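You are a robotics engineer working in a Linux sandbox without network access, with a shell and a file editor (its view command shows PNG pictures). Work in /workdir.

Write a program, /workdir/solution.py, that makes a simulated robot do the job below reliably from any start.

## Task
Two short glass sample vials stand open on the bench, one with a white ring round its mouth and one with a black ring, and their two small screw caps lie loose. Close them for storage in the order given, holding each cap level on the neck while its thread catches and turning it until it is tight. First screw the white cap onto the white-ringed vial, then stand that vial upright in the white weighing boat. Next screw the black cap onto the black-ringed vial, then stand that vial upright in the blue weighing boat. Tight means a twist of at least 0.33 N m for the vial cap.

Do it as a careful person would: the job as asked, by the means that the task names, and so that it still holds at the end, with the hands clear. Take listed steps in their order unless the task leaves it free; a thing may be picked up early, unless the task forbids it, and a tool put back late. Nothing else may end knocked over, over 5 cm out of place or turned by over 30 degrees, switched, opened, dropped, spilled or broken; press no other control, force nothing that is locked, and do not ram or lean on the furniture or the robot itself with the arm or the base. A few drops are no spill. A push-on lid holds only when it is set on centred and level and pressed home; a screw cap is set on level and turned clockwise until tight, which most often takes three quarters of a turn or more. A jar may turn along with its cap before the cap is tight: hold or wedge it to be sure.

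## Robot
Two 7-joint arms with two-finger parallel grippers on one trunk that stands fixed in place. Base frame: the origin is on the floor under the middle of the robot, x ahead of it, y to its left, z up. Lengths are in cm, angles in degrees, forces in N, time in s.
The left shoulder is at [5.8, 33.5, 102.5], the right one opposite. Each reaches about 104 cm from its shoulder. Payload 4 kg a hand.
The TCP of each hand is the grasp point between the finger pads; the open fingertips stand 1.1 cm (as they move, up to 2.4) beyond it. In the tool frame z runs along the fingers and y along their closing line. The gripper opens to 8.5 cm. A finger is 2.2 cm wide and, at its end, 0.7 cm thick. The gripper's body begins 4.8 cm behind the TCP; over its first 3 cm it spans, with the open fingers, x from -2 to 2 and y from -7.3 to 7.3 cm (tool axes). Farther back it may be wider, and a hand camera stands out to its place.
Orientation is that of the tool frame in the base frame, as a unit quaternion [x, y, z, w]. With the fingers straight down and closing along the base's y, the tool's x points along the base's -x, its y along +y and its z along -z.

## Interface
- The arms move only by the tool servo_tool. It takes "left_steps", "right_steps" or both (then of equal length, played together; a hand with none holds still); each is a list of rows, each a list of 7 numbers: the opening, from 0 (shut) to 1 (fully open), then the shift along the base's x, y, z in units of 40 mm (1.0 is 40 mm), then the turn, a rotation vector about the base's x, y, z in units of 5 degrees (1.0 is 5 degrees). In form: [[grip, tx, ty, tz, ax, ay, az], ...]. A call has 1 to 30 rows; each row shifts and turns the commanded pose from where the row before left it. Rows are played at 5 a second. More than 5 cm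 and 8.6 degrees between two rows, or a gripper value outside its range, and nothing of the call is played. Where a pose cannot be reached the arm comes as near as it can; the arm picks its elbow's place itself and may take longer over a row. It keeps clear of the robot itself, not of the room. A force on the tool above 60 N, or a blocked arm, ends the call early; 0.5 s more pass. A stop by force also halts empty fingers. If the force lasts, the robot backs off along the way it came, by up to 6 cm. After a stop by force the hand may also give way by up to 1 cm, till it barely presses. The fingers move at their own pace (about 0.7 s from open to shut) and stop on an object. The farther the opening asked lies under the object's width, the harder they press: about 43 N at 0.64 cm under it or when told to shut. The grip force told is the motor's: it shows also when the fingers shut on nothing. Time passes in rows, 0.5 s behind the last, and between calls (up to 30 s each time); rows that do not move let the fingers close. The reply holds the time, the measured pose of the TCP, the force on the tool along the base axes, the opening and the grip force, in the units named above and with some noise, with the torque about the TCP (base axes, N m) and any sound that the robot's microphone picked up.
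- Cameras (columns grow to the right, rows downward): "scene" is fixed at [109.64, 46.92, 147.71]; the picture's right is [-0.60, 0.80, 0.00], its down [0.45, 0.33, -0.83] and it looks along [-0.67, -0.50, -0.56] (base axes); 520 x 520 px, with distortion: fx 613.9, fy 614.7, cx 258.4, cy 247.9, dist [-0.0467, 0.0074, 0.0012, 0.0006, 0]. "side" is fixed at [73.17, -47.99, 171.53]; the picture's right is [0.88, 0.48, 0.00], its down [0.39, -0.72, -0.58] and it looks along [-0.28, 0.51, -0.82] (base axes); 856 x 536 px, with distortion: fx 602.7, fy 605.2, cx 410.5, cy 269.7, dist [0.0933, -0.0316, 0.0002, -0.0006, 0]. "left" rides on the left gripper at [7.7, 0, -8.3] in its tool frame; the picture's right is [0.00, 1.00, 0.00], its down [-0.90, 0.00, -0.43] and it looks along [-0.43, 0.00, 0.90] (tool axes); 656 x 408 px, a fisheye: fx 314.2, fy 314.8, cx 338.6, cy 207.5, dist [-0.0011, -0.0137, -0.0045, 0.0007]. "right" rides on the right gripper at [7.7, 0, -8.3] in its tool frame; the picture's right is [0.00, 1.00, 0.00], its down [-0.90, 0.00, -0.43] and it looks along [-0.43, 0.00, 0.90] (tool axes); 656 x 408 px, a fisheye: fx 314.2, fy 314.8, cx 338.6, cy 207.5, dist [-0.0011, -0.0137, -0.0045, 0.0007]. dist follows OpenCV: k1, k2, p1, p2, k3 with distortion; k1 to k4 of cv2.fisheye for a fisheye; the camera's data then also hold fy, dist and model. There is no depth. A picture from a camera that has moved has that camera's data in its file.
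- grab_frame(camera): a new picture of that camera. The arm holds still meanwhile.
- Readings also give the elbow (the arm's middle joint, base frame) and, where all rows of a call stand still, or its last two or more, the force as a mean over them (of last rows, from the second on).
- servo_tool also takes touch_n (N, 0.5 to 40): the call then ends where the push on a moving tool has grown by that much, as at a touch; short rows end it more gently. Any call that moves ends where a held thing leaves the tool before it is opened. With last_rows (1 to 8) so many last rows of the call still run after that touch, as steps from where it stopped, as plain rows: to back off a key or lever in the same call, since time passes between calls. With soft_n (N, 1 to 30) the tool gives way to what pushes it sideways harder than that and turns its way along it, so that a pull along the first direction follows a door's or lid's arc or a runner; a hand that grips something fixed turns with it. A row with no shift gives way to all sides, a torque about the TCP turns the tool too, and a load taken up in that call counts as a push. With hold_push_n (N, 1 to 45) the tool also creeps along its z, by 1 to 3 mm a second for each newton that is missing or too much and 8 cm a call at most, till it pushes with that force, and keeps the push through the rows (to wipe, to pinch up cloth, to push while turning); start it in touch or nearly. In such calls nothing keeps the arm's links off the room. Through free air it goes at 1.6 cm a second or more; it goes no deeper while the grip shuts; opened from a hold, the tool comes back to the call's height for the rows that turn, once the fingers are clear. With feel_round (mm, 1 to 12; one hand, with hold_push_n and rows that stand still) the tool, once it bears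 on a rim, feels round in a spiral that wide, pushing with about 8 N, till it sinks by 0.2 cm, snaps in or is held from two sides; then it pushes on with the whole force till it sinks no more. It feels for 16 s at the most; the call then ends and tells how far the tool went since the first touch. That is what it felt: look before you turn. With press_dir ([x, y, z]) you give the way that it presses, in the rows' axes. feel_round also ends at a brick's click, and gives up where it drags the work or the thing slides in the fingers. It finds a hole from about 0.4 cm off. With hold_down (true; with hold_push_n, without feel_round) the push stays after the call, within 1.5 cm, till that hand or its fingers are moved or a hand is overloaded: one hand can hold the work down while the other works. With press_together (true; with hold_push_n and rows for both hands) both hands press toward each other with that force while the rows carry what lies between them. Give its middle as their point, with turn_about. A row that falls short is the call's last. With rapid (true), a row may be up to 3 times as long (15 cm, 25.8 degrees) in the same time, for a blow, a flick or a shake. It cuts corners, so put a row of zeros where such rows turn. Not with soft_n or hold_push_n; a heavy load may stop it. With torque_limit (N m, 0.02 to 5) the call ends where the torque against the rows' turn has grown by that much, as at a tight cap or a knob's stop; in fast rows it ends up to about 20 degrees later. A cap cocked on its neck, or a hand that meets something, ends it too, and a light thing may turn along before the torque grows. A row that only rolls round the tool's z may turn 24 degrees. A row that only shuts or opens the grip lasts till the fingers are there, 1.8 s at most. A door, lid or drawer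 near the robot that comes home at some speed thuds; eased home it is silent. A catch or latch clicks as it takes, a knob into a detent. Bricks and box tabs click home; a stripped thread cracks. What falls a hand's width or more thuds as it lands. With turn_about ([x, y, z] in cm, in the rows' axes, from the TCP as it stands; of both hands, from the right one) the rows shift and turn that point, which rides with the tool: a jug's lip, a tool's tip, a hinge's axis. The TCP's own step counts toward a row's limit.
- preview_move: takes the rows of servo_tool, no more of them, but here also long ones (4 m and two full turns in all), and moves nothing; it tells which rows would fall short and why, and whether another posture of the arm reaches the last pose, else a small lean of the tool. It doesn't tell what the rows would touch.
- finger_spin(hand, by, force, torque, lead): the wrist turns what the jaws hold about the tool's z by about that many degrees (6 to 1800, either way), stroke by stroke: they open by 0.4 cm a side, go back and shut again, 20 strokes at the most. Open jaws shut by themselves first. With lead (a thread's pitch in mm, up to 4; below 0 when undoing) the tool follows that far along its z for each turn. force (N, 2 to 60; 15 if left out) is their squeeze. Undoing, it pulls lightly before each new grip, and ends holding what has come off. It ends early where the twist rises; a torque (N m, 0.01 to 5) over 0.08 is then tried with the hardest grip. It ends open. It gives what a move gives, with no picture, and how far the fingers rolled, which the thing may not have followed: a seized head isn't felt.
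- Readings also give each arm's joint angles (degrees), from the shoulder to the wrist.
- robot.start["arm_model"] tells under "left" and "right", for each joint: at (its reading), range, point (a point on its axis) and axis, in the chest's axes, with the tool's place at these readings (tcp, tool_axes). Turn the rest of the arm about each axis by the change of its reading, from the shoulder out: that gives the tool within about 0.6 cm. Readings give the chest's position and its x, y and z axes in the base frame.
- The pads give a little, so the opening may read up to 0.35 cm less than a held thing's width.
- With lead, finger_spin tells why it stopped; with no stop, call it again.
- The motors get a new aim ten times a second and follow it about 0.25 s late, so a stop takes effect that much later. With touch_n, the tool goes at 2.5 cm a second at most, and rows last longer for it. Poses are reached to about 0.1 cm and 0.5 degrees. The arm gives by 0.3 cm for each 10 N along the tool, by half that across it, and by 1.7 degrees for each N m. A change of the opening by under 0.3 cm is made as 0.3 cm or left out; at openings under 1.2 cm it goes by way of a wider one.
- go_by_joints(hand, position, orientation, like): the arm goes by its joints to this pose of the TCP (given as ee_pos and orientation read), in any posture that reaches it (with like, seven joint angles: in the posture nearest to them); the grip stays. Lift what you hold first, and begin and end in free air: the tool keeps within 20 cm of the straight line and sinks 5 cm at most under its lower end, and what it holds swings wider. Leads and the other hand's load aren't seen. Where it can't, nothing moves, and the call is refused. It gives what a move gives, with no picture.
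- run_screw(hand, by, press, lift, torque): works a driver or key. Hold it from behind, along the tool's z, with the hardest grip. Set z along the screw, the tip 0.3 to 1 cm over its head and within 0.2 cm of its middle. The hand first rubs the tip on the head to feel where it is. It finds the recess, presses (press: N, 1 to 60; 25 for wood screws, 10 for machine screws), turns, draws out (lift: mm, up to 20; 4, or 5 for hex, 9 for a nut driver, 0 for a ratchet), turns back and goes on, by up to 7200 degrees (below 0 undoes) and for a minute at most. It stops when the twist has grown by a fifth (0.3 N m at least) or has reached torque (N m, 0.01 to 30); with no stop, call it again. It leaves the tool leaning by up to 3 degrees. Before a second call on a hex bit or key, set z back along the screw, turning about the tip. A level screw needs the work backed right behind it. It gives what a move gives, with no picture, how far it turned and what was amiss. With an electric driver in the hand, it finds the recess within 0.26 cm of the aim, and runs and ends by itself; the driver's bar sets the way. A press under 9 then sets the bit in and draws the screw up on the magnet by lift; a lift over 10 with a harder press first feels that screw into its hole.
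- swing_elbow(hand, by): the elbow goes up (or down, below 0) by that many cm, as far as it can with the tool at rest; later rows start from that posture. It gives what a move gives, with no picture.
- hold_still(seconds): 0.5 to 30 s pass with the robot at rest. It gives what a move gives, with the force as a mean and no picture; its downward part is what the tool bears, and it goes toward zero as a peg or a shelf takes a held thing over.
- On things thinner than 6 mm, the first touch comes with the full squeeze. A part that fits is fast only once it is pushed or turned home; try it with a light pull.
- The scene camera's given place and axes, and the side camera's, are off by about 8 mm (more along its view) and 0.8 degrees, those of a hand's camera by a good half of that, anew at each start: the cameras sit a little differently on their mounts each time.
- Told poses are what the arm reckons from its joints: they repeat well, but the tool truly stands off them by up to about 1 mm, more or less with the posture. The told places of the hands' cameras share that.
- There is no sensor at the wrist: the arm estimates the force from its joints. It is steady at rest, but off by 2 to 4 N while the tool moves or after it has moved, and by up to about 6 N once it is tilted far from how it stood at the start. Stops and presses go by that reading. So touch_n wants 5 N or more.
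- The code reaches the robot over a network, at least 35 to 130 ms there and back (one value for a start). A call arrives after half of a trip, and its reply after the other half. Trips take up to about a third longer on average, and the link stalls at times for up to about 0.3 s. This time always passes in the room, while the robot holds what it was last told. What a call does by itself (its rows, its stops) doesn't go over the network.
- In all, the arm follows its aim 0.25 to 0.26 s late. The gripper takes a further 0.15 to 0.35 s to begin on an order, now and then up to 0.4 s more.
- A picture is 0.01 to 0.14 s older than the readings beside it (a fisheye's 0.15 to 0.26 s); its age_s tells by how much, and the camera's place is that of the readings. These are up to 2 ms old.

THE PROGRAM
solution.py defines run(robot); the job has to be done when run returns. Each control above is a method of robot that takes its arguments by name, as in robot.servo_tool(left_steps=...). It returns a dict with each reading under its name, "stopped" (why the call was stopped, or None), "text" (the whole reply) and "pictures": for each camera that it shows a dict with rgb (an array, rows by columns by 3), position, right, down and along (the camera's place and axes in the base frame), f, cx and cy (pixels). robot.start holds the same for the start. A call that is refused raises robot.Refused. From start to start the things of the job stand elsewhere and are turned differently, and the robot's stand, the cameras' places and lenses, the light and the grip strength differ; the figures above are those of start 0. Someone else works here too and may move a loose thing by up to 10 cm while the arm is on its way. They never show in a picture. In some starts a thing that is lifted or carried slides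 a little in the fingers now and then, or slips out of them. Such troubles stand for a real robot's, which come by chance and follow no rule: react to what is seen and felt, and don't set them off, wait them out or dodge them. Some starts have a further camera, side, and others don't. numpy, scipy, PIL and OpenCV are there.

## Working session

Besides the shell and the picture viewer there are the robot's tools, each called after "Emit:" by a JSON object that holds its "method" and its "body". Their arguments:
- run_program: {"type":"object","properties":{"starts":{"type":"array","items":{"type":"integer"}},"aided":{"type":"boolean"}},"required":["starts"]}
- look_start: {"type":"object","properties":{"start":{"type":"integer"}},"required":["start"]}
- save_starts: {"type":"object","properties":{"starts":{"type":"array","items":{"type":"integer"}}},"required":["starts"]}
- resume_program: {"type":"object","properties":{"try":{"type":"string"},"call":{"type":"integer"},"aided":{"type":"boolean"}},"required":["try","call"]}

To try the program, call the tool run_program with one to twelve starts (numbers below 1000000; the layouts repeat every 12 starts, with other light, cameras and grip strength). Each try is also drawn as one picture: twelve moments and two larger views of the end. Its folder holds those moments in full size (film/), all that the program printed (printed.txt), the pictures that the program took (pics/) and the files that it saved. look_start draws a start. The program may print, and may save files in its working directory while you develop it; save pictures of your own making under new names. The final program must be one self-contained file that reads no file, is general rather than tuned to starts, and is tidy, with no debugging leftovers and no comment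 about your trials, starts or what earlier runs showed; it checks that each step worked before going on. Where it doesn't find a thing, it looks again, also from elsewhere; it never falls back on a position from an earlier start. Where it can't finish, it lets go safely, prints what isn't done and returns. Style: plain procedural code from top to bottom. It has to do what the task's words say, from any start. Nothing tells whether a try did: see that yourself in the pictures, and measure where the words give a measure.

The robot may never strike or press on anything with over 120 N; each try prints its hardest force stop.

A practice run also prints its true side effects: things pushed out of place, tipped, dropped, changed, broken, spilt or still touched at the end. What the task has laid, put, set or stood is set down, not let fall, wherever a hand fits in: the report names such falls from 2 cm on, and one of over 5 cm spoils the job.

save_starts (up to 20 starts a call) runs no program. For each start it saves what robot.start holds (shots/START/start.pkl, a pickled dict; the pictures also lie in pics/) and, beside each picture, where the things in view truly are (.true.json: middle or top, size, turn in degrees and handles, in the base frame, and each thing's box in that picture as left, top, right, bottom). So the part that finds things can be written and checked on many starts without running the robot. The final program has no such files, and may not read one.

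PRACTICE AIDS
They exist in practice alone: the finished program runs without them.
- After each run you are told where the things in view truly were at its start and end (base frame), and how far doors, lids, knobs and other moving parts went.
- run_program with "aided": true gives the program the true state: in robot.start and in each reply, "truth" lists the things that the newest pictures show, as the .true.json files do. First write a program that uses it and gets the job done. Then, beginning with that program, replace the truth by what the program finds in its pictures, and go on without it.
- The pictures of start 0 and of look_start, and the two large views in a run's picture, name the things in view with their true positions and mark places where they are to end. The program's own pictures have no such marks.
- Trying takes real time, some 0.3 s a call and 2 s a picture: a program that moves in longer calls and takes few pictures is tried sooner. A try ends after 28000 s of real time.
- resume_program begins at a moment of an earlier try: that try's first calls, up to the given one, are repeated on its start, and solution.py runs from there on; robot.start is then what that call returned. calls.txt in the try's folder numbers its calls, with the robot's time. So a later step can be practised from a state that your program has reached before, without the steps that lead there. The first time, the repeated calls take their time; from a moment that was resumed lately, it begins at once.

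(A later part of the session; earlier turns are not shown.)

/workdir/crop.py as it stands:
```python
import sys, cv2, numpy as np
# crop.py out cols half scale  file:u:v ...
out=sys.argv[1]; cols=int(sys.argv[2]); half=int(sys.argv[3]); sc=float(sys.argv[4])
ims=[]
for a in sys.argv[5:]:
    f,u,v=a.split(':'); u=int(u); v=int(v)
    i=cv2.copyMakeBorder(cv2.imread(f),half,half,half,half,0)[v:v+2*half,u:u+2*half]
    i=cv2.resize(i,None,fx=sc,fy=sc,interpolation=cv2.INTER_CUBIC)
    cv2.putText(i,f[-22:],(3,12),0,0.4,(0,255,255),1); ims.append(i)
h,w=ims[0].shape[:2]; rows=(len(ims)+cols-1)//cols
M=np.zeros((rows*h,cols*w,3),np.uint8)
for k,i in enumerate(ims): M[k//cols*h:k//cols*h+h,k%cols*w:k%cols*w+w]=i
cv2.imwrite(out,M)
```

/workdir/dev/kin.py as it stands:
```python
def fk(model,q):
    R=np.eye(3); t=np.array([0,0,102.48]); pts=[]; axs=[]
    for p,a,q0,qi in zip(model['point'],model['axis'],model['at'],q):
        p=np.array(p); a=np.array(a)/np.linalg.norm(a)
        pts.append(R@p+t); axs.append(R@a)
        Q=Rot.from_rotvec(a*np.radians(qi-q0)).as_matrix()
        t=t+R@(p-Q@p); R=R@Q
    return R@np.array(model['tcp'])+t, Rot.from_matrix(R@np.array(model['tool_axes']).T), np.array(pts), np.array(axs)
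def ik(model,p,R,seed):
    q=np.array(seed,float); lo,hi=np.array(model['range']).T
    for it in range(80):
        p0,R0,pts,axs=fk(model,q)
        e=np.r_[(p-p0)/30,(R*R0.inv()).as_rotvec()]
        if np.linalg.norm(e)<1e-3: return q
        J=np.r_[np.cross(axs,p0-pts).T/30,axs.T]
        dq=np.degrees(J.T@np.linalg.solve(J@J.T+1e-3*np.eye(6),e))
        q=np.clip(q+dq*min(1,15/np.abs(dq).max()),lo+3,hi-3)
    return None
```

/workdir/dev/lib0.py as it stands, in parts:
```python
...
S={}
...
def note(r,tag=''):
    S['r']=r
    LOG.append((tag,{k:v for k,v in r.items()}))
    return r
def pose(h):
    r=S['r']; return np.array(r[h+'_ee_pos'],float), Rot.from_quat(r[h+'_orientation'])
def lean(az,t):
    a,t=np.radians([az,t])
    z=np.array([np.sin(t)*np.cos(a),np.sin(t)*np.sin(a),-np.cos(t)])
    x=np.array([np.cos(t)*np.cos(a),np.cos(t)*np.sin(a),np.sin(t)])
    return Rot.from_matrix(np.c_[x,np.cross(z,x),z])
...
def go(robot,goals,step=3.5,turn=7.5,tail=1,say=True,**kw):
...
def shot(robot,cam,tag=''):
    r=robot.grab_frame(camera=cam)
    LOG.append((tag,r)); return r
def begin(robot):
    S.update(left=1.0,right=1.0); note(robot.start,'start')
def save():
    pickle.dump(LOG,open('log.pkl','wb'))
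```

```bash
cd /workdir; R=runs/004_start0; cat $R/printed.txt | cut -c1-330; cat $R/calls.txt | tail -8; python3 crop.py pics/m1.png 3 100 3 runs/003_start0/pics/023_right.png:330:270 runs/003_start0/pics/040_right.png:330:250 $(for f in $R/pics/*right.png; do echo $f:330:250; done)
```

```text
every row is in reach
every row is in reach
every row is in reach
every row is in reach
0 15.62834628586905 t=47.8 stop=None
   l p=[63.54, 26.35, 93.88] q=[0.991, 0.136, 0.0, -0.001] w=2.44 ff=42.8 F=[1.0, -1.8, 5.7] T=[-0.03, 0.09, 0.02] J=[1.9, 42.0, -9.4, 65.3, 6.7, 73.2, -26.5]
   r p=[62.83, 25.69, 88.63] q=[0.753, 0.322, 0.529, -0.223] w=2.65 ff=42.6 F=[-1.2, 0.7, 1.7] T=[-0.38, 0.31, -0.35] J=[45.5, 57.0, -0.3, 89.6, 0.5, -36.7, 0.3]
["left joints allow a turn about the tool's z of: [230.0, -180.0]"]
[{'name': 'vial', 'centre': [63.5, 26.4, 89.0], 'size': [2.7, 2.7, 6.0], 'yaw': -29.0, 'tilt': 0, 'foot_top_z': [86.0, 92.0]}, {'name': 'vial cap', 'centre': [63.5, 26.3, 92.0], 'size': [2.4, 2.4, 1.2], 'yaw': -74.0, 'tilt': 0, 'foot_top_z': [91.4, 92.6]}]
grip t=49.9 stop=None
   l p=[63.54, 26.36, 93.89] q=[0.991, 0.136, -0.001, -0.002] w=3.44 ff=0.1 F=[0.6, -1.4, 1.1] T=[0.16, -0.03, -0.06] J=[1.9, 42.1, -9.4, 65.1, 6.7, 73.4, -26.6]
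go {'left': None} t=52.5 stop=None
   l p=[63.56, 26.36, 93.51] q=[0.788, 0.616, 0.0, 0.0] w=3.44 ff=0.0 F=[-1.3, -0.7, 1.1] T=[0.16, -0.16, 0.07] J=[9.2, 41.6, 5.5, 66.0, -3.9, 72.6, -79.9] []
grip t=54.1 stop=None
   l p=[63.53, 26.45, 93.52] q=[0.788, 0.616, 0.0, 0.0] w=2.39 ff=42.7 F=[-0.6, -1.2, 0.8] T=[0.21, -0.1, -0.01] J=[9.1, 41.5, 5.5, 66.2, -3.8, 72.5, -79.8]
1 16.32528711943725 t=56.9 stop=None
   l p=[63.57, 26.37, 93.43] q=[0.99, 0.142, 0.002, 0.001] w=2.39 ff=43.6 F=[-1.3, 0.7, 6.6] T=[-0.1, -0.05, 0.07] J=[2.4, 42.0, -8.2, 66.0, 5.7, 72.1, -26.5]
   r p=[62.82, 25.67, 88.63] q=[0.752, 0.323, 0.529, -0.224] w=2.65 ff=43.2 F=[-1.3, -0.2, 1.6] T=[-0.29, 0.33, -0.26] J=[45.5, 57.0, -0.3, 89.7, 0.6, -36.8, 0.3]
["left joints allow a turn about the tool's z of: [230.0, -180.0]"]
[{'name': 'vial', 'centre': [63.5, 26.3, 89.0], 'size': [2.7, 2.7, 6.0], 'yaw': -29.0, 'tilt': 0, 'foot_top_z': [86.0, 92.0]}, {'name': 'vial cap', 'centre': [63.5, 26.3, 91.9], 'size': [2.4, 2.4, 1.2], 'yaw': -134.0, 'tilt': 0, 'foot_top_z': [91.3, 92.6]}]
grip t=59.0 stop=None
   l p=[63.57, 26.37, 93.44] q=[0.99, 0.142, 0.001, 0.0] w=3.4 ff=0.0 F=[-0.9, 1.0, 1.1] T=[-0.04, -0.09, -0.01] J=[2.4, 42.0, -8.1, 65.8, 5.7, 72.4, -26.5]
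go {'left': None} t=61.4 stop=None
   l p=[63.47, 26.37, 93.03] q=[0.788, 0.616, 0.001, 0.001] w=3.4 ff=0.0 F=[0.0, -0.3, 0.8] T=[0.02, -0.06, 0.13] J=[9.8, 41.5, 6.7, 67.0, -4.7, 71.5, -79.3] []
grip t=63.0 stop=None
   l p=[63.48, 26.37, 93.04] q=[0.788, 0.616, 0.001, 0.001] w=2.39 ff=43.0 F=[0.3, -0.4, 0.6] T=[0.03, -0.06, 0.15] J=[9.8, 41.5, 6.7, 67.0, -4.7, 71.5, -79.3]
2 15.985068757064273 t=65.8 stop=None
   l p=[63.5, 26.34, 92.98] q=[0.99, 0.139, 0.002, 0.002] w=2.39 ff=42.9 F=[-1.0, 0.0, 4.4] T=[0.0, 0.02, 0.07] J=[2.8, 42.0, -7.2, 66.6, 4.9, 71.4, -25.7]
   r p=[62.83, 25.68, 88.64] q=[0.753, 0.322, 0.529, -0.224] w=2.65 ff=42.6 F=[-0.9, 0.1, 2.0] T=[-0.36, 0.31, -0.24] J=[45.4, 56.9, -0.4, 89.6, 0.6, -36.6, 0.2]
["left joints allow a turn about the tool's z of: [230.0, -180.0]"]
[{'name': 'vial', 'centre': [63.5, 26.3, 89.0], 'size': [2.7, 2.7, 6.0], 'yaw': -29.0, 'tilt': 0, 'foot_top_z': [86.0, 92.0]}, {'name': 'vial cap', 'centre': [63.5, 26.3, 91.9], 'size': [2.4, 2.4, 1.2], 'yaw': 166.0, 'tilt': 0, 'foot_top_z': [91.2, 92.5]}]
grip t=67.9 stop=None
   l p=[63.48, 26.36, 92.99] q=[0.99, 0.139, 0.001, 0.002] w=3.4 ff=0.0 F=[0.2, 0.3, 0.2] T=[-0.06, -0.03, -0.01] J=[2.8, 42.0, -7.2, 66.6, 4.9, 71.5, -25.7]
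go {'left': None} t=70.5 stop=None
   l p=[63.49, 26.41, 92.69] q=[0.788, 0.616, 0.001, -0.001] w=3.4 ff=0.1 F=[0.9, -0.4, 1.2] T=[0.11, 0.12, 0.05] J=[10.4, 41.9, 7.8, 67.2, -5.4, 71.2, -78.8] []
grip t=72.1 stop=None
   l p=[63.49, 26.41, 92.69] q=[0.788, 0.616, 0.001, -0.001] w=2.39 ff=43.0 F=[1.1, -0.5, 1.2] T=[0.07, 0.11, 0.04] J=[10.4, 41.8, 7.8, 67.2, -5.4, 71.2, -78.8]
3 38.28278305640497 t=74.8 stop=stopped in row 9 (left hand): the torque grew by the amount asked; the commanded pose is now the measured one
   l p=[63.55, 26.35, 92.64] q=[0.945, 0.328, 0.001, 0.0] w=2.39 ff=42.4 F=[0.2, -1.8, 1.4] T=[0.27, -0.04, 0.0] J=[6.1, 42.0, -0.8, 66.9, 0.6, 71.0, -45.2]
   r p=[62.84, 25.66, 88.64] q=[0.754, 0.319, 0.529, -0.222] w=2.65 ff=42.6 F=[-0.7, 1.8, 2.9] T=[-0.56, 0.46, -0.38] J=[45.8, 56.9, -0.1, 89.7, -0.3, -36.6, 0.4]
["left joints allow a turn about the tool's z of: [250.0, -160.0]", 'stopped in row 9 (left hand): the torque grew by the amount asked; the commanded pose is now the measured one']
[{'name': 'vial', 'centre': [63.6, 26.3, 89.0], 'size': [2.7, 2.7, 6.0], 'yaw': -30.0, 'tilt': 0, 'foot_top_z': [86.0, 92.0]}, {'name': 'vial cap', 'centre': [63.6, 26.3, 91.8], 'size': [2.4, 2.4, 1.2], 'yaw': 128.0, 'tilt': 0, 'foot_top_z': [91.2, 92.4]}]
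t=76.0 stop=None
   l p=[63.55, 26.36, 92.64] q=[0.945, 0.328, 0.001, 0.0] w=2.39 ff=42.7 F=[0.2, -1.6, 1.5] T=[0.22, -0.01, 0.01] J=[6.1, 42.0, -0.8, 66.9, 0.6, 71.0, -45.2]
   r p=[62.84, 25.66, 88.64] q=[0.754, 0.319, 0.529, -0.222] w=2.65 ff=43.4 F=[-0.8, 1.9, 2.9] T=[-0.57, 0.44, -0.4] J=[45.9, 56.9, 0.0, 89.6, -0.4, -36.5, 0.4]
47 65.8 s servo_tool
48 65.9 s grab_frame
49 67.9 s servo_tool
50 70.5 s servo_tool
51 72.1 s servo_tool
52 74.8 s servo_tool
53 74.8 s grab_frame
54 76.0 s hold_still
```

View /workdir/pics/m1.png

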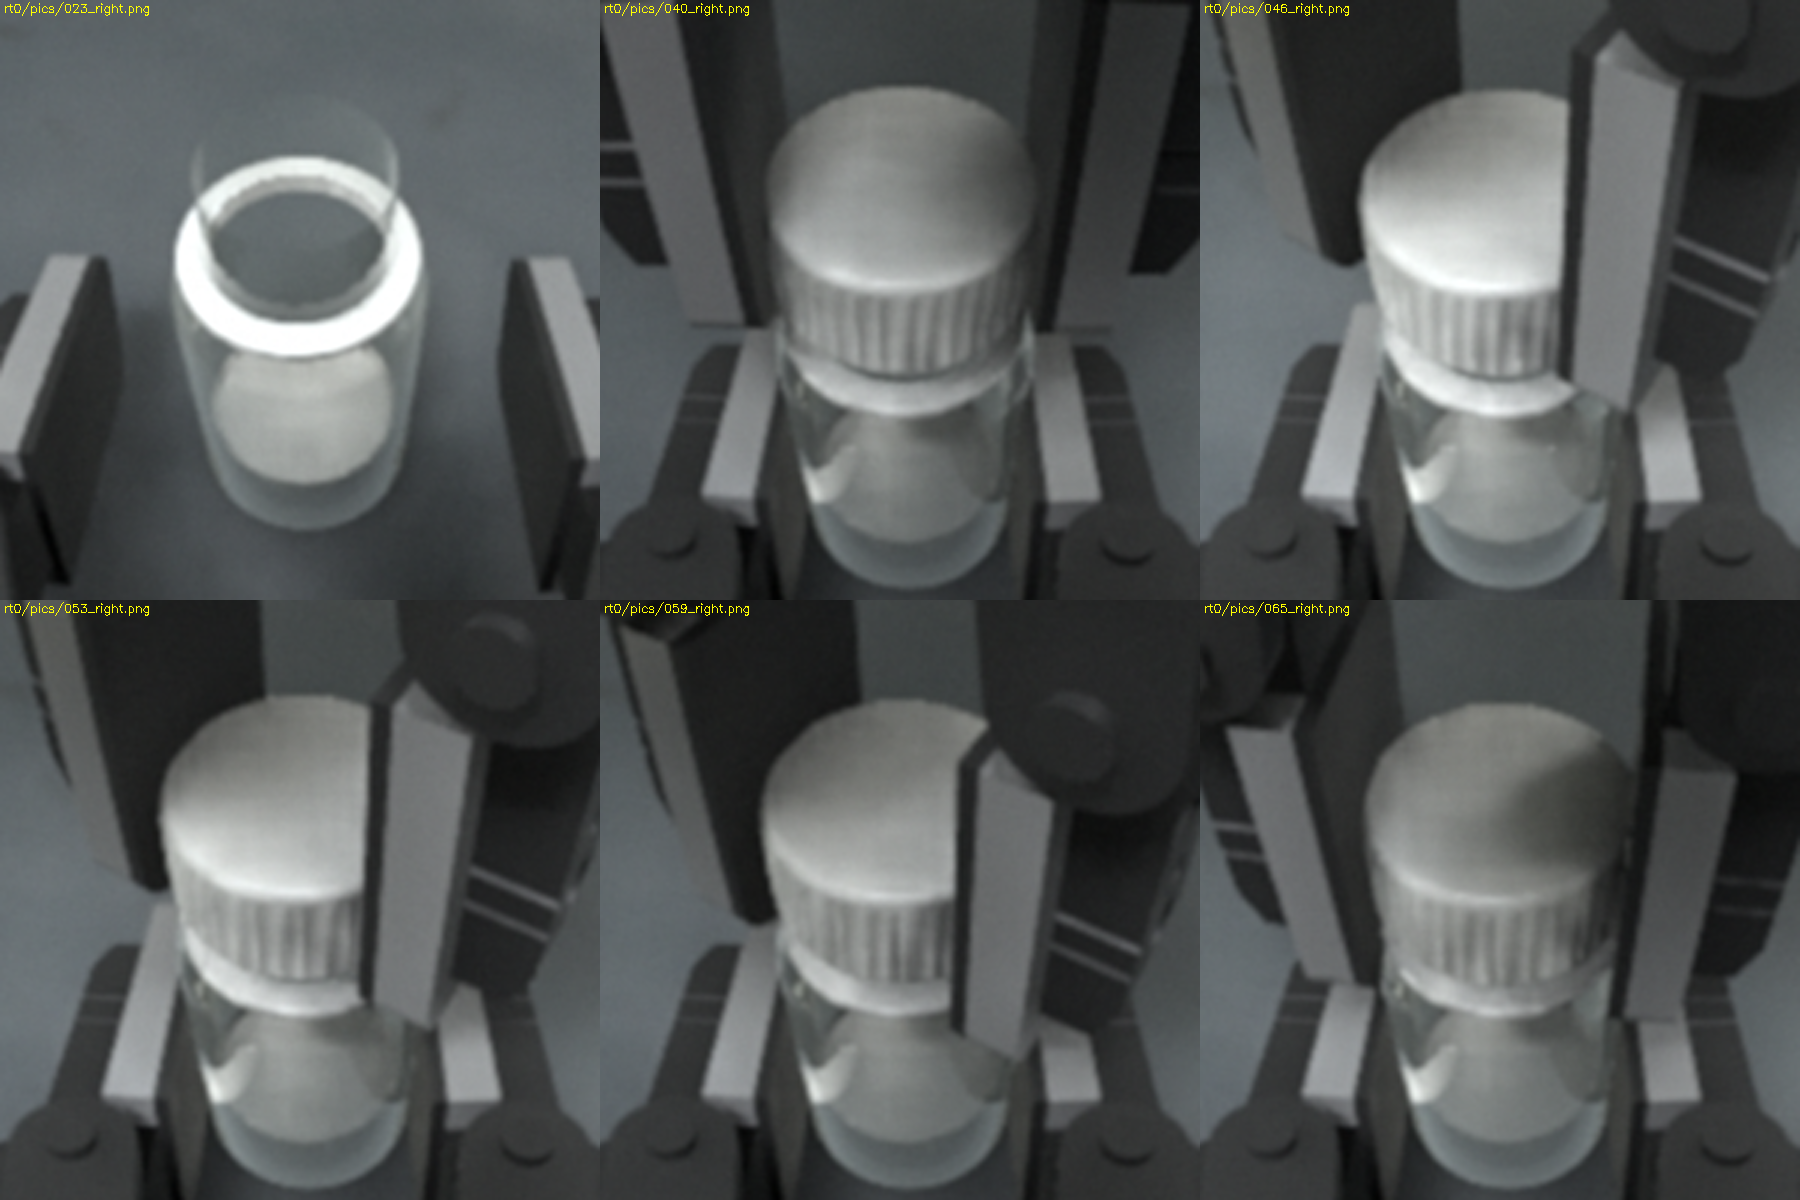

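```bash
cd /workdir; cat > dev/e4.py <<'E'
def grip(robot,h,g):
    S[h]=g
    r=note(robot.servo_tool(**{h+'_steps':[[g,0,0,0,0,0,0]]*3})); return r
def yaw(h):
    x=pose(h)[1].apply([1,0,0]); return np.degrees(np.arctan2(x[1],x[0]))
def extra(r): return [l for l in r['text'].split('\n') if not l.startswith(('left','right','chest','time'))]
def line(r):
    T=[t for t in r['truth'] if t['name'] in('vial','vial cap') and abs(t['centre'][1]-26)<2]
    print('yaw %.1f'%yaw('left'),r['left_ee_pos'],'F',r['left_ft_force'],'T',r['left_ft_torque'],'| R',r['right_ft_force'],r['right_ft_torque'],[(t['centre'][2],t['yaw'],t['tilt']) for t in T],extra(r))
def run(robot):
    begin(robot); S.update(left=0,right=0)
    try:
        shot(robot,'right')
        P=pose('left')[0]
        for k in range(7):
            for j in range(4 if k==0 else 8):
                r=note(robot.servo_tool(left_steps=[[0,0,0,-0.0075/4*0.5,0,0,-0.75]]*2+[[0,0,0,0,0,0,0]]*2))
                line(r)
            shot(robot,'right')
            grip(robot,'left',0.4)
            P[2]-=0.05
            go(robot,{'left':(P,lean(76,0),0.4)},say=False)
            go(robot,{'left':(P,lean(76,0),0.4)},say=False)
            r=grip(robot,'left',0); print('regrip');line(r)
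    finally:
        save()
E
cat dev/lib0.py dev/kin.py dev/e4.py > solution.py
```

```text
(no output)
```

Emit:
{"method": "resume_program", "body": {"try": "003_start0", "call": 32, "aided": true}}

```text
start 0: the program ran to its end; ended at 166 s after 88 calls; force stops 0; side effects: vial in1 is still touched; vial in1/cap is still touched; picture: runs/005_start0/film.png
truly, at the start (base frame, cm): vial middle [63.5, 26.4, 89.0], turned -28.0 degrees; weighing boat middle [76.6, 10.6, 87.0], turned -144.0 degrees; vial middle [56.7, -28.8, 89.0], turned -7.0 degrees; weighing boat middle [60.3, 2.4, 87.0], turned -30.0 degrees; vial cap middle [67.0, 18.0, 86.6], turned -90.0 degrees; vial cap middle [67.0, -18.0, 86.6], turned -90.0 degrees
truly, at the end (base frame, cm): vial middle [63.6, 26.3, 89.0], turned -32.0 degrees; weighing boat middle [76.6, 10.6, 87.0], turned -144.0 degrees; vial middle [56.7, -28.8, 89.0], turned -7.0 degrees; weighing boat middle [60.3, 2.4, 87.0], turned -30.0 degrees; vial cap middle [63.6, 26.3, 91.7], turned 43.0 degrees; teaspoon middle [84.0, 28.0, 86.7], turned -86.0 degrees; balance tare button middle [95.2, 25.0, 91.7], slid to -0.0 (shut 0.0, open 0.2); vial cap middle [85.0, 50.0, 95.3], turned -90.0 degrees; tall vial middle [85.0, 50.0, 90.8], turned -90.0 degrees; large beaker middle [102.0, 9.0, 90.7], turned -90.0 degrees; vial cap middle [67.0, -18.0, 86.6], turned -90.0 degrees
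truly, parts that move: balance tare button slides from 0 (shut) to 2 (open) mm: -0 at the start, -0 to -0 on the way, -0 at the end
36, 0.37, -0.96] [(89.0, -33.0, 0), (91.7, 41.0, 0)] []
yaw 54.3 [63.55, 26.39, 93.65] F [0.4, -1.6, 0.2] T [0.12, -0.02, 0.53] | R [-0.5, 1.2, 2.0] [-0.42, 0.54, -0.58] [(89.0, -33.0, 0), (91.7, 42.0, 0)] []
yaw 47.0 [63.57, 26.37, 93.65] F [0.6, -0.4, 1.2] T [0.06, 0.12, 0.59] | R [-0.3, 1.3, 1.8] [-0.39, 0.53, -0.56] [(89.0, -33.0, 0), (91.7, 42.0, 0)] []
yaw 39.6 [63.59, 26.39, 93.65] F [1.4, 0.2, 2.5] T [-0.12, 0.2, 0.73] | R [-1.1, 1.8, 1.9] [-0.43, 0.53, -0.76] [(89.0, -33.0, 0), (91.7, 41.0, 0)] []
yaw 32.0 [63.57, 26.34, 93.65] F [1.5, 0.1, 1.0] T [-0.03, 0.08, 0.64] | R [-1.7, 1.3, 1.3] [-0.35, 0.28, -0.96] [(89.0, -33.0, 0), (91.7, 41.0, 0)] []
yaw 24.5 [63.59, 26.34, 93.65] F [1.4, -0.4, 1.7] T [-0.02, 0.0, 0.53] | R [-2.0, 0.9, 1.7] [-0.33, 0.28, -0.87] [(89.0, -33.0, 0), (91.7, 42.0, 0)] []
yaw 17.0 [63.58, 26.33, 93.65] F [0.5, -0.5, 1.1] T [-0.04, 0.08, 0.64] | R [-0.2, 2.2, 1.8] [-0.37, 0.5, -0.89] [(89.0, -33.0, 0), (91.7, 42.0, 0)] []
regrip
yaw 76.4 [63.53, 26.32, 93.59] F [-2.2, -1.7, 1.8] T [0.3, 0.08, 0.09] | R [-0.6, 1.4, 1.8] [-0.43, 0.28, -0.45] [(89.0, -32.0, 0), (91.7, 43.0, 0)] []
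yaw 69.8 [63.57, 26.34, 93.59] F [-0.9, 0.3, 2.4] T [0.01, 0.05, 0.54] | R [-1.7, 1.0, 2.0] [-0.45, 0.32, -1.06] [(89.0, -33.0, 0), (91.7, 42.0, 0)] []
yaw 62.7 [63.58, 26.33, 93.59] F [-1.6, -0.7, 1.7] T [-0.03, 0.03, 0.81] | R [-1.1, 1.7, 1.5] [-0.45, 0.38, -1.19] [(89.0, -33.0, 0), (91.7, 41.0, 0)] []
yaw 54.5 [63.6, 26.33, 93.57] F [-1.6, -0.3, 2.4] T [0.13, -0.09, 0.56] | R [-1.3, 0.6, 2.1] [-0.42, 0.41, -1.02] [(89.0, -33.0, 0), (91.7, 41.0, 0)] []
yaw 47.3 [63.56, 26.31, 93.58] F [-0.3, -0.6, 0.5] T [-0.13, 0.18, 0.56] | R [-1.3, 1.3, 2.0] [-0.45, 0.42, -0.95] [(89.0, -33.0, 0), (91.7, 42.0, 0)] []
yaw 39.6 [63.59, 26.35, 93.58] F [1.2, 0.1, 1.6] T [-0.07, 0.02, 0.7] | R [-2.9, 1.2, 1.8] [-0.39, 0.27, -1.06] [(89.0, -33.0, 0), (91.7, 41.0, 0)] []
yaw 32.3 [63.6, 26.3, 93.58] F [-0.5, 0.4, 1.7] T [-0.03, 0.03, 0.69] | R [-2.6, 1.6, 2.2] [-0.49, 0.33, -1.11] [(89.0, -33.0, 0), (91.7, 41.0, 0)] []
yaw 24.7 [63.61, 26.35, 93.58] F [1.5, -0.2, 1.9] T [-0.08, 0.1, 0.49] | R [-3.4, 1.6, 2.3] [-0.49, 0.31, -0.99] [(89.0, -33.0, 0), (91.7, 41.0, 0)] []
yaw 17.2 [63.61, 26.31, 93.58] F [0.9, -0.7, 1.4] T [0.0, 0.12, 0.6] | R [-2.6, 2.1, 3.1] [-0.57, 0.4, -0.91] [(89.0, -33.0, 0), (91.7, 41.0, 0)] []
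regrip
yaw 75.9 [63.54, 26.4, 93.58] F [-1.8, 0.4, 1.8] T [0.01, 0.04, 0.01] | R [1.2, 1.5, 1.8] [-0.31, 0.48, -0.38] [(89.0, -32.0, 0), (91.7, 43.0, 0)] []
```

```bash
cd /workdir; R=runs/005_start0; cat $R/printed.txt | cut -c1-230
```

```text
yaw 38.2 [63.55, 26.35, 93.91] F [0.4, 0.6, 0.2] T [-0.02, -0.01, 0.04] | R [-1.3, 0.6, 1.7] [-0.33, 0.39, -0.33] [(89.0, -29.0, 0), (92.0, -52.0, 0)] []
yaw 30.9 [63.53, 26.37, 93.9] F [1.6, -0.6, 0.3] T [0.02, 0.12, -0.03] | R [-2.3, 1.9, 1.3] [-0.42, 0.23, -0.45] [(89.0, -29.0, 0), (92.0, -59.0, 0)] []
yaw 23.3 [63.55, 26.35, 93.89] F [1.0, 0.3, 0.7] T [-0.17, 0.0, 0.06] | R [-2.1, 1.6, 1.4] [-0.41, 0.23, -0.46] [(89.0, -29.0, 0), (92.0, -67.0, 0)] []
yaw 15.7 [63.53, 26.38, 93.88] F [2.1, -0.6, 1.6] T [0.02, 0.18, 0.03] | R [-1.8, 2.6, 1.8] [-0.41, 0.19, -0.22] [(89.0, -29.0, 0), (92.0, -74.0, 0)] []
regrip
yaw 75.9 [63.52, 26.33, 93.83] F [-0.1, -0.3, 1.3] T [0.09, 0.13, 0.16] | R [-0.1, 1.1, 1.4] [-0.3, 0.39, -0.34] [(89.0, -29.0, 0), (92.0, -74.0, 0)] []
yaw 68.4 [63.53, 26.33, 93.82] F [1.5, 0.1, 2.4] T [-0.05, 0.3, -0.02] | R [0.1, 1.2, 1.5] [-0.47, 0.42, -0.36] [(89.0, -29.0, 0), (92.0, -82.0, 0)] []
yaw 61.2 [63.49, 26.34, 93.81] F [-0.1, -0.4, 1.6] T [0.11, 0.03, 0.01] | R [-0.8, 1.1, 1.3] [-0.44, 0.44, -0.34] [(89.0, -29.0, 0), (92.0, -89.0, 0)] []
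yaw 53.7 [63.49, 26.34, 93.8] F [-0.1, 0.4, 1.8] T [-0.15, -0.04, 0.03] | R [-1.0, 1.4, 1.3] [-0.43, 0.44, -0.35] [(89.0, -29.0, 0), (92.0, -96.0, 0)] []
yaw 46.3 [63.49, 26.33, 93.79] F [0.4, 0.0, 1.2] T [-0.01, 0.0, 0.0] | R [-1.1, 1.4, 1.3] [-0.43, 0.46, -0.35] [(89.0, -29.0, 0), (92.0, -104.0, 0)] []
yaw 38.4 [63.49, 26.34, 93.78] F [0.6, -0.1, 1.3] T [-0.09, -0.04, -0.09] | R [-1.0, 1.4, 1.2] [-0.42, 0.44, -0.33] [(89.0, -29.0, 0), (92.0, -112.0, 0)] []
yaw 31.1 [63.49, 26.33, 93.78] F [0.3, 0.1, 2.2] T [-0.07, 0.0, 0.06] | R [-1.0, 1.4, 1.5] [-0.44, 0.47, -0.35] [(89.0, -29.0, 0), (91.9, -119.0, 0)] []
yaw 23.5 [63.5, 26.33, 93.81] F [-0.1, 1.1, 0.7] T [-0.32, -0.1, 0.07] | R [-1.5, 1.9, 1.6] [-0.36, 0.31, -0.46] [(89.0, -29.0, 0), (92.0, -127.0, 0)] []
yaw 16.0 [63.49, 26.33, 93.81] F [-0.1, 0.6, 0.4] T [-0.11, 0.01, 0.15] | R [-1.4, 1.7, 2.4] [-0.28, 0.32, -0.47] [(89.0, -29.0, 0), (92.0, -134.0, 0)] []
regrip
yaw 76.0 [63.49, 26.32, 93.81] F [1.2, 0.0, 1.9] T [-0.01, 0.23, 0.1] | R [-1.6, 1.7, 1.2] [-0.34, 0.27, -0.47] [(89.0, -29.0, 0), (91.9, -134.0, 0)] []
yaw 68.4 [63.48, 26.32, 93.8] F [0.6, 0.2, 0.5] T [0.13, 0.08, 0.07] | R [-1.9, 1.6, 1.0] [-0.32, 0.27, -0.47] [(89.0, -29.0, 0), (91.9, -142.0, 0)] []
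yaw 61.0 [63.47, 26.32, 93.8] F [1.0, 0.5, 0.3] T [-0.1, 0.11, 0.11] | R [-1.7, 1.6, 1.2] [-0.33, 0.28, -0.48] [(89.0, -29.0, 0), (91.9, -149.0, 0)] []
yaw 53.5 [63.47, 26.31, 93.79] F [-0.4, -0.9, 0.6] T [0.21, -0.14, 0.0] | R [-1.7, 1.3, 1.0] [-0.3, 0.28, -0.45] [(89.0, -29.0, 0), (91.9, -157.0, 0)] []
yaw 46.2 [63.46, 26.32, 93.78] F [0.3, 1.0, 1.2] T [-0.13, 0.01, 0.0] | R [-1.7, 1.5, 1.1] [-0.32, 0.28, -0.47] [(89.0, -29.0, 0), (91.9, -164.0, 0)] []
yaw 38.5 [63.46, 26.32, 93.77] F [1.5, 0.2, 1.0] T [0.04, 0.2, -0.03] | R [-1.8, 1.3, 1.1] [-0.32, 0.25, -0.47] [(89.0, -29.0, 0), (91.9, -172.0, 0)] []
yaw 31.2 [63.46, 26.32, 93.76] F [2.4, 0.9, 0.1] T [0.02, 0.44, 0.03] | R [-2.2, 0.9, 0.7] [-0.32, 0.11, -0.47] [(89.0, -29.0, 0), (91.9, -179.0, 0)] []
yaw 23.7 [63.47, 26.33, 93.76] F [0.8, 0.9, 0.2] T [-0.09, 0.15, 0.07] | R [-1.3, 1.1, 1.1] [-0.26, 0.4, -0.46] [(89.0, -29.0, 0), (91.9, 173.0, 0)] []
yaw 16.1 [63.47, 26.32, 93.75] F [0.1, 0.1, 0.3] T [0.19, 0.09, -0.02] | R [-0.7, 0.3, 1.4] [-0.25, 0.49, -0.27] [(89.0, -29.0, 0), (91.9, 166.0, 0)] []
regrip
yaw 75.9 [63.56, 26.35, 93.85] F [-0.6, 1.2, 0.5] T [-0.26, 0.08, -0.01] | R [0.9, 0.9, 0.7] [-0.25, 0.16, -0.37] [(89.0, -29.0, 0), (91.9, 166.0, 0)] []
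yaw 68.7 [63.55, 26.37, 93.84] F [-0.6, 0.4, 0.9] T [-0.08, 0.14, 0.05] | R [1.0, 1.1, 0.8] [-0.29, 0.3, -0.42] [(89.0, -29.0, 0), (91.9, 159.0, 0)] []
yaw 61.1 [63.57, 26.39, 93.83] F [0.9, -0.6, 0.0] T [-0.02, 0.3, 0.13] | R [0.6, 1.9, 0.3] [-0.27, 0.26, -0.45] [(89.0, -29.0, 0), (91.8, 151.0, 0)] []
yaw 53.7 [63.57, 26.38, 93.82] F [0.8, 0.2, 0.5] T [0.01, 0.31, 0.13] | R [-0.3, 2.9, 1.7] [-0.4, 0.26, -0.54] [(89.0, -29.0, 0), (91.8, 144.0, 0)] []
yaw 46.2 [63.58, 26.38, 93.82] F [-0.7, -0.1, 1.9] T [-0.14, 0.12, 0.02] | R [0.1, 2.7, 1.9] [-0.34, 0.35, -0.58] [(89.0, -29.0, 0), (91.8, 136.0, 0)] []
yaw 38.6 [63.58, 26.38, 93.81] F [-1.8, 0.0, 1.5] T [-0.23, -0.07, -0.01] | R [0.2, 2.7, 1.3] [-0.24, 0.19, -0.56] [(89.0, -29.0, 0), (91.8, 129.0, 0)] []
yaw 31.0 [63.59, 26.38, 93.8] F [-1.9, -1.7, 0.5] T [0.09, -0.12, 0.13] | R [0.6, 2.7, 1.3] [-0.25, 0.32, -0.54] [(89.0, -29.0, 0), (91.8, 121.0, 0)] []
yaw 23.5 [63.58, 26.39, 93.8] F [-1.0, 0.2, 1.3] T [-0.1, 0.04, 0.13] | R [-0.2, 2.6, 1.3] [-0.28, 0.35, -0.53] [(89.0, -29.0, 0), (91.8, 114.0, 0)] []
yaw 16.2 [63.58, 26.42, 93.8] F [-1.9, -1.4, 1.2] T [0.18, 0.03, 0.08] | R [1.5, 2.5, 2.2] [-0.41, 0.5, -0.24] [(89.0, -29.0, 0), (91.8, 106.0, 0)] []
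regrip
yaw 75.8 [63.5, 26.35, 93.72] F [0.8, -1.4, 1.6] T [0.13, 0.21, 0.05] | R [-0.6, 2.4, 1.6] [-0.44, 0.49, -0.28] [(89.0, -29.0, 0), (91.8, 106.0, 0)] []
yaw 68.5 [63.48, 26.35, 93.73] F [0.7, -1.3, 2.5] T [0.24, 0.09, 0.08] | R [-0.9, 2.5, 1.4] [-0.4, 0.47, -0.32] [(89.0, -29.0, 0), (91.8, 99.0, 0)] []
yaw 61.0 [63.48, 26.33, 93.73] F [0.9, 0.6, 2.5] T [-0.13, 0.04, 0.07] | R [-0.7, 1.9, 1.7] [-0.41, 0.49, -0.3] [(89.0, -29.0, 0), (91.8, 91.0, 0)] []
yaw 53.5 [63.48, 26.34, 93.72] F [0.5, 0.6, -0.4] T [-0.23, 0.02, 0.17] | R [-0.9, 2.2, 1.7] [-0.43, 0.5, -0.33] [(89.0, -29.0, 0), (91.8, 84.0, 0)] []
yaw 46.0 [63.48, 26.32, 93.71] F [-0.3, 1.9, -0.3] T [-0.22, -0.11, -0.03] | R [-0.9, 2.0, 1.7] [-0.44, 0.49, -0.36] [(89.0, -29.0, 0), (91.8, 76.0, 0)] []
yaw 38.5 [63.48, 26.33, 93.7] F [1.1, 1.4, 0.4] T [-0.25, 0.14, 0.26] | R [-1.0, 2.2, 1.5] [-0.43, 0.47, -0.47] [(89.0, -29.0, 0), (91.8, 69.0, 0)] []
yaw 31.5 [63.49, 26.32, 93.7] F [1.1, 0.5, 2.8] T [-0.13, 0.19, 0.44] | R [-1.1, 2.2, 1.6] [-0.43, 0.46, -0.63] [(89.0, -30.0, 0), (91.7, 62.0, 0)] []
yaw 24.4 [63.5, 26.32, 93.69] F [0.9, -1.0, 1.1] T [0.06, 0.19, 0.61] | R [-1.0, 2.4, 1.7] [-0.45, 0.5, -0.78] [(89.0, -30.0, 0), (91.7, 55.0, 0)] []
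yaw 17.1 [63.51, 26.31, 93.68] F [0.4, 0.3, -0.1] T [-0.06, -0.03, 0.7] | R [-0.9, 2.3, 1.5] [-0.45, 0.46, -0.89] [(89.0, -30.0, 0), (91.7, 47.0, 0)] []
regrip
yaw 75.9 [63.55, 26.34, 93.66] F [-0.8, 0.9, 0.7] T [-0.07, 0.09, 0.03] | R [0.9, 1.4, 1.2] [-0.41, 0.37, -0.29] [(89.0, -29.0, 0), (91.7, 49.0, 0)] []
yaw 69.4 [63.55, 26.36, 93.66] F [-0.4, 1.1, 1.2] T [-0.24, 0.03, 0.64] | R [-0.8, 1.9, 1.2] [-0.32, 0.35, -0.84] [(89.0, -30.0, 0), (91.7, 44.0, 0)] []
yaw 62.3 [63.54, 26.35, 93.66] F [0.6, 0.0, 0.8] T [-0.09, 0.19, 0.75] | R [-0.5, 2.0, 1.2] [-0.36, 0.37, -0.96] [(89.0, -33.0, 0), (91.7, 41.0, 0)] []
yaw 54.3 [63.55, 26.39, 93.65] F [0.4, -1.6, 0.2] T [0.12, -0.02, 0.53] | R [-0.5, 1.2, 2.0] [-0.42, 0.54, -0.58] [(89.0, -33.0, 0), (91.7, 42.0, 0)] []
yaw 47.0 [63.57, 26.37, 93.65] F [0.6, -0.4, 1.2] T [0.06, 0.12, 0.59] | R [-0.3, 1.3, 1.8] [-0.39, 0.53, -0.56] [(89.0, -33.0, 0), (91.7, 42.0, 0)] []
yaw 39.6 [63.59, 26.39, 93.65] F [1.4, 0.2, 2.5] T [-0.12, 0.2, 0.73] | R [-1.1, 1.8, 1.9] [-0.43, 0.53, -0.76] [(89.0, -33.0, 0), (91.7, 41.0, 0)] []
yaw 32.0 [63.57, 26.34, 93.65] F [1.5, 0.1, 1.0] T [-0.03, 0.08, 0.64] | R [-1.7, 1.3, 1.3] [-0.35, 0.28, -0.96] [(89.0, -33.0, 0), (91.7, 41.0, 0)] []
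yaw 24.5 [63.59, 26.34, 93.65] F [1.4, -0.4, 1.7] T [-0.02, 0.0, 0.53] | R [-2.0, 0.9, 1.7] [-0.33, 0.28, -0.87] [(89.0, -33.0, 0), (91.7, 42.0, 0)] []
yaw 17.0 [63.58, 26.33, 93.65] F [0.5, -0.5, 1.1] T [-0.04, 0.08, 0.64] | R [-0.2, 2.2, 1.8] [-0.37, 0.5, -0.89] [(89.0, -33.0, 0), (91.7, 42.0, 0)] []
regrip
yaw 76.4 [63.53, 26.32, 93.59] F [-2.2, -1.7, 1.8] T [0.3, 0.08, 0.09] | R [-0.6, 1.4, 1.8] [-0.43, 0.28, -0.45] [(89.0, -32.0, 0), (91.7, 43.0, 0)] []
yaw 69.8 [63.57, 26.34, 93.59] F [-0.9, 0.3, 2.4] T [0.01, 0.05, 0.54] | R [-1.7, 1.0, 2.0] [-0.45, 0.32, -1.06] [(89.0, -33.0, 0), (91.7, 42.0, 0)] []
yaw 62.7 [63.58, 26.33, 93.59] F [-1.6, -0.7, 1.7] T [-0.03, 0.03, 0.81] | R [-1.1, 1.7, 1.5] [-0.45, 0.38, -1.19] [(89.0, -33.0, 0), (91.7, 41.0, 0)] []
yaw 54.5 [63.6, 26.33, 93.57] F [-1.6, -0.3, 2.4] T [0.13, -0.09, 0.56] | R [-1.3, 0.6, 2.1] [-0.42, 0.41, -1.02] [(89.0, -33.0, 0), (91.7, 41.0, 0)] []
yaw 47.3 [63.56, 26.31, 93.58] F [-0.3, -0.6, 0.5] T [-0.13, 0.18, 0.56] | R [-1.3, 1.3, 2.0] [-0.45, 0.42, -0.95] [(89.0, -33.0, 0), (91.7, 42.0, 0)] []
yaw 39.6 [63.59, 26.35, 93.58] F [1.2, 0.1, 1.6] T [-0.07, 0.02, 0.7] | R [-2.9, 1.2, 1.8] [-0.39, 0.27, -1.06] [(89.0, -33.0, 0), (91.7, 41.0, 0)] []
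yaw 32.3 [63.6, 26.3, 93.58] F [-0.5, 0.4, 1.7] T [-0.03, 0.03, 0.69] | R [-2.6, 1.6, 2.2] [-0.49, 0.33, -1.11] [(89.0, -33.0, 0), (91.7, 41.0, 0)] []
yaw 24.7 [63.61, 26.35, 93.58] F [1.5, -0.2, 1.9] T [-0.08, 0.1, 0.49] | R [-3.4, 1.6, 2.3] [-0.49, 0.31, -0.99] [(89.0, -33.0, 0), (91.7, 41.0, 0)] []
yaw 17.2 [63.61, 26.31, 93.58] F [0.9, -0.7, 1.4] T [0.0, 0.12, 0.6] | R [-2.6, 2.1, 3.1] [-0.57, 0.4, -0.91] [(89.0, -33.0, 0), (91.7, 41.0, 0)] []
regrip
yaw 75.9 [63.54, 26.4, 93.58] F [-1.8, 0.4, 1.8] T [0.01, 0.04, 0.01] | R [1.2, 1.5, 1.8] [-0.31, 0.48, -0.38] [(89.0, -32.0, 0), (91.7, 43.0, 0)] []
```

```bash
cd /workdir; cat > dev/e5.py <<'E'
def extra(r): return [l for l in r['text'].split('\n') if not l.startswith(('left','right','chest','time'))]
def line(r):
    T=[t for t in r['truth'] if t['name'] in('vial','vial cap') and abs(t['centre'][1]-26)<2]
    print(r['left_ee_pos'],'F',r['left_ft_force'],'| R',r['right_ft_force'],[(t['centre'],t['tilt']) for t in T],[e[:200] for e in extra(r) if not e.startswith('stopped in')])
def run(robot):
    begin(robot); S.update(left=0,right=0)
    try:
        shot(robot,'right')
        V=np.array([63.47,26.4,86]); u=np.array([.695,.719,0]); v=np.array([-.719,.695,0])
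        for d in [.1*v,.2*v,.3*v,.45*v,-.1*v,-.2*v,-.3*v,.1*u,.2*u,.3*u,-.1*u,-.2*u,-.3*u]:
            go(robot,{'left':(V+d+(0,0,9.2),lean(46,0),0)},step=1,say=False)
            go(robot,{'left':(V+d+(0,0,9.0),lean(46,0),0)},step=1,say=False)
            r=go(robot,{'left':(V+d+(0,0,7.3),lean(46,0),0)},step=0.15,touch_n=6,say=False)
            print(np.round([d@u,d@v],2),end=' '); line(r)
            go(robot,{'left':(pose('left')[0]+(0,0,1.3),None,0)},step=1,say=False)
        d=0.35*v
        go(robot,{'left':(V+d+(0,0,9.0),lean(46,0),0)},step=1,say=False)
        r=go(robot,{'left':(V+d+(0,0,7.3),lean(46,0),0)},step=0.15,touch_n=6,say=False); line(r)
        r=note(robot.servo_tool(left_steps=[[0,0,0,0,0,0,0]]*5,hold_push_n=8,feel_round=4)); line(r); print(r['time'])
    finally:
        save()
E
cat dev/lib0.py dev/kin.py dev/e5.py > solution.py
```

```text
(no output)
```

Emit:
{"method": "resume_program", "body": {"try": "003_start0", "call": 30, "aided": true}}

```text
start 0: the program ran to its end; ended at 123 s after 56 calls; force stops 0; side effects: vial in1 is still touched; vial in1/cap is still touched; picture: runs/006_start0/film.png
truly, at the start (base frame, cm): vial middle [63.5, 26.4, 89.0], turned -28.0 degrees; weighing boat middle [76.6, 10.6, 87.0], turned -144.0 degrees; vial middle [56.7, -28.8, 89.0], turned -7.0 degrees; weighing boat middle [60.3, 2.4, 87.0], turned -30.0 degrees; vial cap middle [67.0, 18.0, 86.6], turned -90.0 degrees; vial cap middle [67.0, -18.0, 86.6], turned -90.0 degrees
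truly, at the end (base frame, cm): vial middle [63.4, 26.4, 89.0], turned -29.0 degrees; weighing boat middle [76.6, 10.6, 87.0], turned -144.0 degrees; vial middle [56.7, -28.8, 89.0], turned -7.0 degrees; weighing boat middle [60.3, 2.4, 87.0], turned -30.0 degrees; vial cap middle [63.4, 26.3, 92.0], turned -44.0 degrees; teaspoon middle [84.0, 28.0, 86.7], turned -86.0 degrees; balance tare button middle [95.2, 25.0, 91.7], slid to -0.0 (shut 0.0, open 0.2); vial cap middle [85.0, 50.0, 95.3], turned -90.0 degrees; tall vial middle [85.0, 50.0, 90.8], turned -90.0 degrees; large beaker middle [102.0, 9.0, 90.7], turned -90.0 degrees; vial cap middle [67.0, -18.0, 86.6], turned -90.0 degrees
truly, parts that move: balance tare button slides from 0 (shut) to 2 (open) mm: -0 at the start, -0 to -0 on the way, -0 at the end; balance right door slides from 0 (shut) to 150 (open) mm: 0 at the start, 0 to 0 on the way, 0 at the end
[-0.   0.1] [63.46, 26.42, 93.91] F [2.1, -1.2, 2.0] | R [-1.5, 1.9, 1.5] [([63.5, 26.4, 89.0], 0), ([63.5, 26.4, 92.0], 0)] []
[-0.   0.2] [63.4, 26.53, 94.48] F [-1.0, 0.0, 1.9] | R [-2.5, 0.7, 1.9] [([63.5, 26.4, 89.0], 0), ([63.4, 26.5, 92.6], 0)] []
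[0.  0.3] [63.32, 26.56, 94.5] F [-0.4, 0.5, 1.7] | R [-2.6, 0.4, 2.0] [([63.5, 26.4, 89.0], 0), ([63.3, 26.5, 92.6], 0)] []
[-0.    0.45] [63.13, 26.73, 94.52] F [1.0, -0.1, 2.0] | R [-2.6, 0.3, 2.3] [([63.5, 26.4, 89.0], 0), ([63.1, 26.7, 92.6], 0)] []
[ 0.  -0.1] [63.62, 26.3, 94.51] F [1.1, 0.5, 2.9] | R [-2.7, 0.3, 2.3] [([63.5, 26.4, 89.0], 0), ([63.6, 26.3, 92.6], 1)] []
[ 0.  -0.2] [63.65, 26.21, 94.49] F [0.3, -1.4, 2.4] | R [-2.7, 0.3, 2.4] [([63.5, 26.4, 89.0], 0), ([63.6, 26.2, 92.6], 0)] []
[-0.  -0.3] [63.71, 26.19, 94.5] F [0.4, 0.0, 2.0] | R [-2.7, 0.1, 2.6] [([63.5, 26.4, 89.0], 0), ([63.7, 26.2, 92.6], 0)] []
[0.1 0. ] [63.54, 26.5, 94.51] F [-0.4, -0.7, 2.2] | R [-2.8, 0.3, 2.6] [([63.5, 26.4, 89.0], 0), ([63.6, 26.5, 92.6], 0)] []
[0.2 0. ] [63.7, 26.49, 94.51] F [0.8, 1.9, 1.8] | R [-2.6, -0.1, 2.7] [([63.5, 26.4, 89.0], 0), ([63.7, 26.5, 92.6], 1)] []
[ 0.3 -0. ] [63.73, 26.65, 94.5] F [0.0, -0.4, 2.2] | R [-2.7, 0.0, 2.7] [([63.5, 26.4, 89.0], 0), ([63.7, 26.6, 92.6], 0)] []
[-0.1 -0. ] [63.47, 26.38, 93.92] F [-0.1, -0.1, 2.2] | R [-2.1, 0.0, 2.5] [([63.5, 26.4, 89.0], 0), ([63.5, 26.4, 92.0], 0)] []
[-0.2 -0. ] [63.38, 26.27, 94.5] F [-0.7, 0.0, 2.5] | R [-1.4, 1.5, 1.9] [([63.5, 26.4, 89.0], 0), ([63.4, 26.2, 92.6], 0)] []
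[-0.3  0. ] [63.28, 26.2, 94.5] F [0.3, 0.2, 0.7] | R [-1.3, 1.6, 1.9] [([63.5, 26.4, 89.0], 0), ([63.3, 26.2, 92.6], 0)] []
[63.24, 26.64, 94.5] F [-0.7, 0.0, 3.4] | R [-1.4, 1.6, 2.1] [([63.5, 26.4, 89.0], 0), ([63.3, 26.6, 92.6], 0)] []
[63.36, 26.35, 93.91] F [0.2, 1.3, 0.2] | R [-2.9, 0.5, 1.3] [([63.4, 26.4, 89.0], 1), ([63.4, 26.3, 92.0], 1)] ['the left tool went since the first touch: [0.09, -0.27, -0.57]']
122.8
```

```bash
cd /workdir; R=runs/006_start0; cat $R/printed.txt | cut -c1-430
```

```text
[-0.   0.1] [63.46, 26.42, 93.91] F [2.1, -1.2, 2.0] | R [-1.5, 1.9, 1.5] [([63.5, 26.4, 89.0], 0), ([63.5, 26.4, 92.0], 0)] []
[-0.   0.2] [63.4, 26.53, 94.48] F [-1.0, 0.0, 1.9] | R [-2.5, 0.7, 1.9] [([63.5, 26.4, 89.0], 0), ([63.4, 26.5, 92.6], 0)] []
[0.  0.3] [63.32, 26.56, 94.5] F [-0.4, 0.5, 1.7] | R [-2.6, 0.4, 2.0] [([63.5, 26.4, 89.0], 0), ([63.3, 26.5, 92.6], 0)] []
[-0.    0.45] [63.13, 26.73, 94.52] F [1.0, -0.1, 2.0] | R [-2.6, 0.3, 2.3] [([63.5, 26.4, 89.0], 0), ([63.1, 26.7, 92.6], 0)] []
[ 0.  -0.1] [63.62, 26.3, 94.51] F [1.1, 0.5, 2.9] | R [-2.7, 0.3, 2.3] [([63.5, 26.4, 89.0], 0), ([63.6, 26.3, 92.6], 1)] []
[ 0.  -0.2] [63.65, 26.21, 94.49] F [0.3, -1.4, 2.4] | R [-2.7, 0.3, 2.4] [([63.5, 26.4, 89.0], 0), ([63.6, 26.2, 92.6], 0)] []
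[-0.  -0.3] [63.71, 26.19, 94.5] F [0.4, 0.0, 2.0] | R [-2.7, 0.1, 2.6] [([63.5, 26.4, 89.0], 0), ([63.7, 26.2, 92.6], 0)] []
[0.1 0. ] [63.54, 26.5, 94.51] F [-0.4, -0.7, 2.2] | R [-2.8, 0.3, 2.6] [([63.5, 26.4, 89.0], 0), ([63.6, 26.5, 92.6], 0)] []
[0.2 0. ] [63.7, 26.49, 94.51] F [0.8, 1.9, 1.8] | R [-2.6, -0.1, 2.7] [([63.5, 26.4, 89.0], 0), ([63.7, 26.5, 92.6], 1)] []
[ 0.3 -0. ] [63.73, 26.65, 94.5] F [0.0, -0.4, 2.2] | R [-2.7, 0.0, 2.7] [([63.5, 26.4, 89.0], 0), ([63.7, 26.6, 92.6], 0)] []
[-0.1 -0. ] [63.47, 26.38, 93.92] F [-0.1, -0.1, 2.2] | R [-2.1, 0.0, 2.5] [([63.5, 26.4, 89.0], 0), ([63.5, 26.4, 92.0], 0)] []
[-0.2 -0. ] [63.38, 26.27, 94.5] F [-0.7, 0.0, 2.5] | R [-1.4, 1.5, 1.9] [([63.5, 26.4, 89.0], 0), ([63.4, 26.2, 92.6], 0)] []
[-0.3  0. ] [63.28, 26.2, 94.5] F [0.3, 0.2, 0.7] | R [-1.3, 1.6, 1.9] [([63.5, 26.4, 89.0], 0), ([63.3, 26.2, 92.6], 0)] []
[63.24, 26.64, 94.5] F [-0.7, 0.0, 3.4] | R [-1.4, 1.6, 2.1] [([63.5, 26.4, 89.0], 0), ([63.3, 26.6, 92.6], 0)] []
[63.36, 26.35, 93.91] F [0.2, 1.3, 0.2] | R [-2.9, 0.5, 1.3] [([63.4, 26.4, 89.0], 1), ([63.4, 26.3, 92.0], 1)] ['the left tool went since the first touch: [0.09, -0.27, -0.57]']
122.8
```

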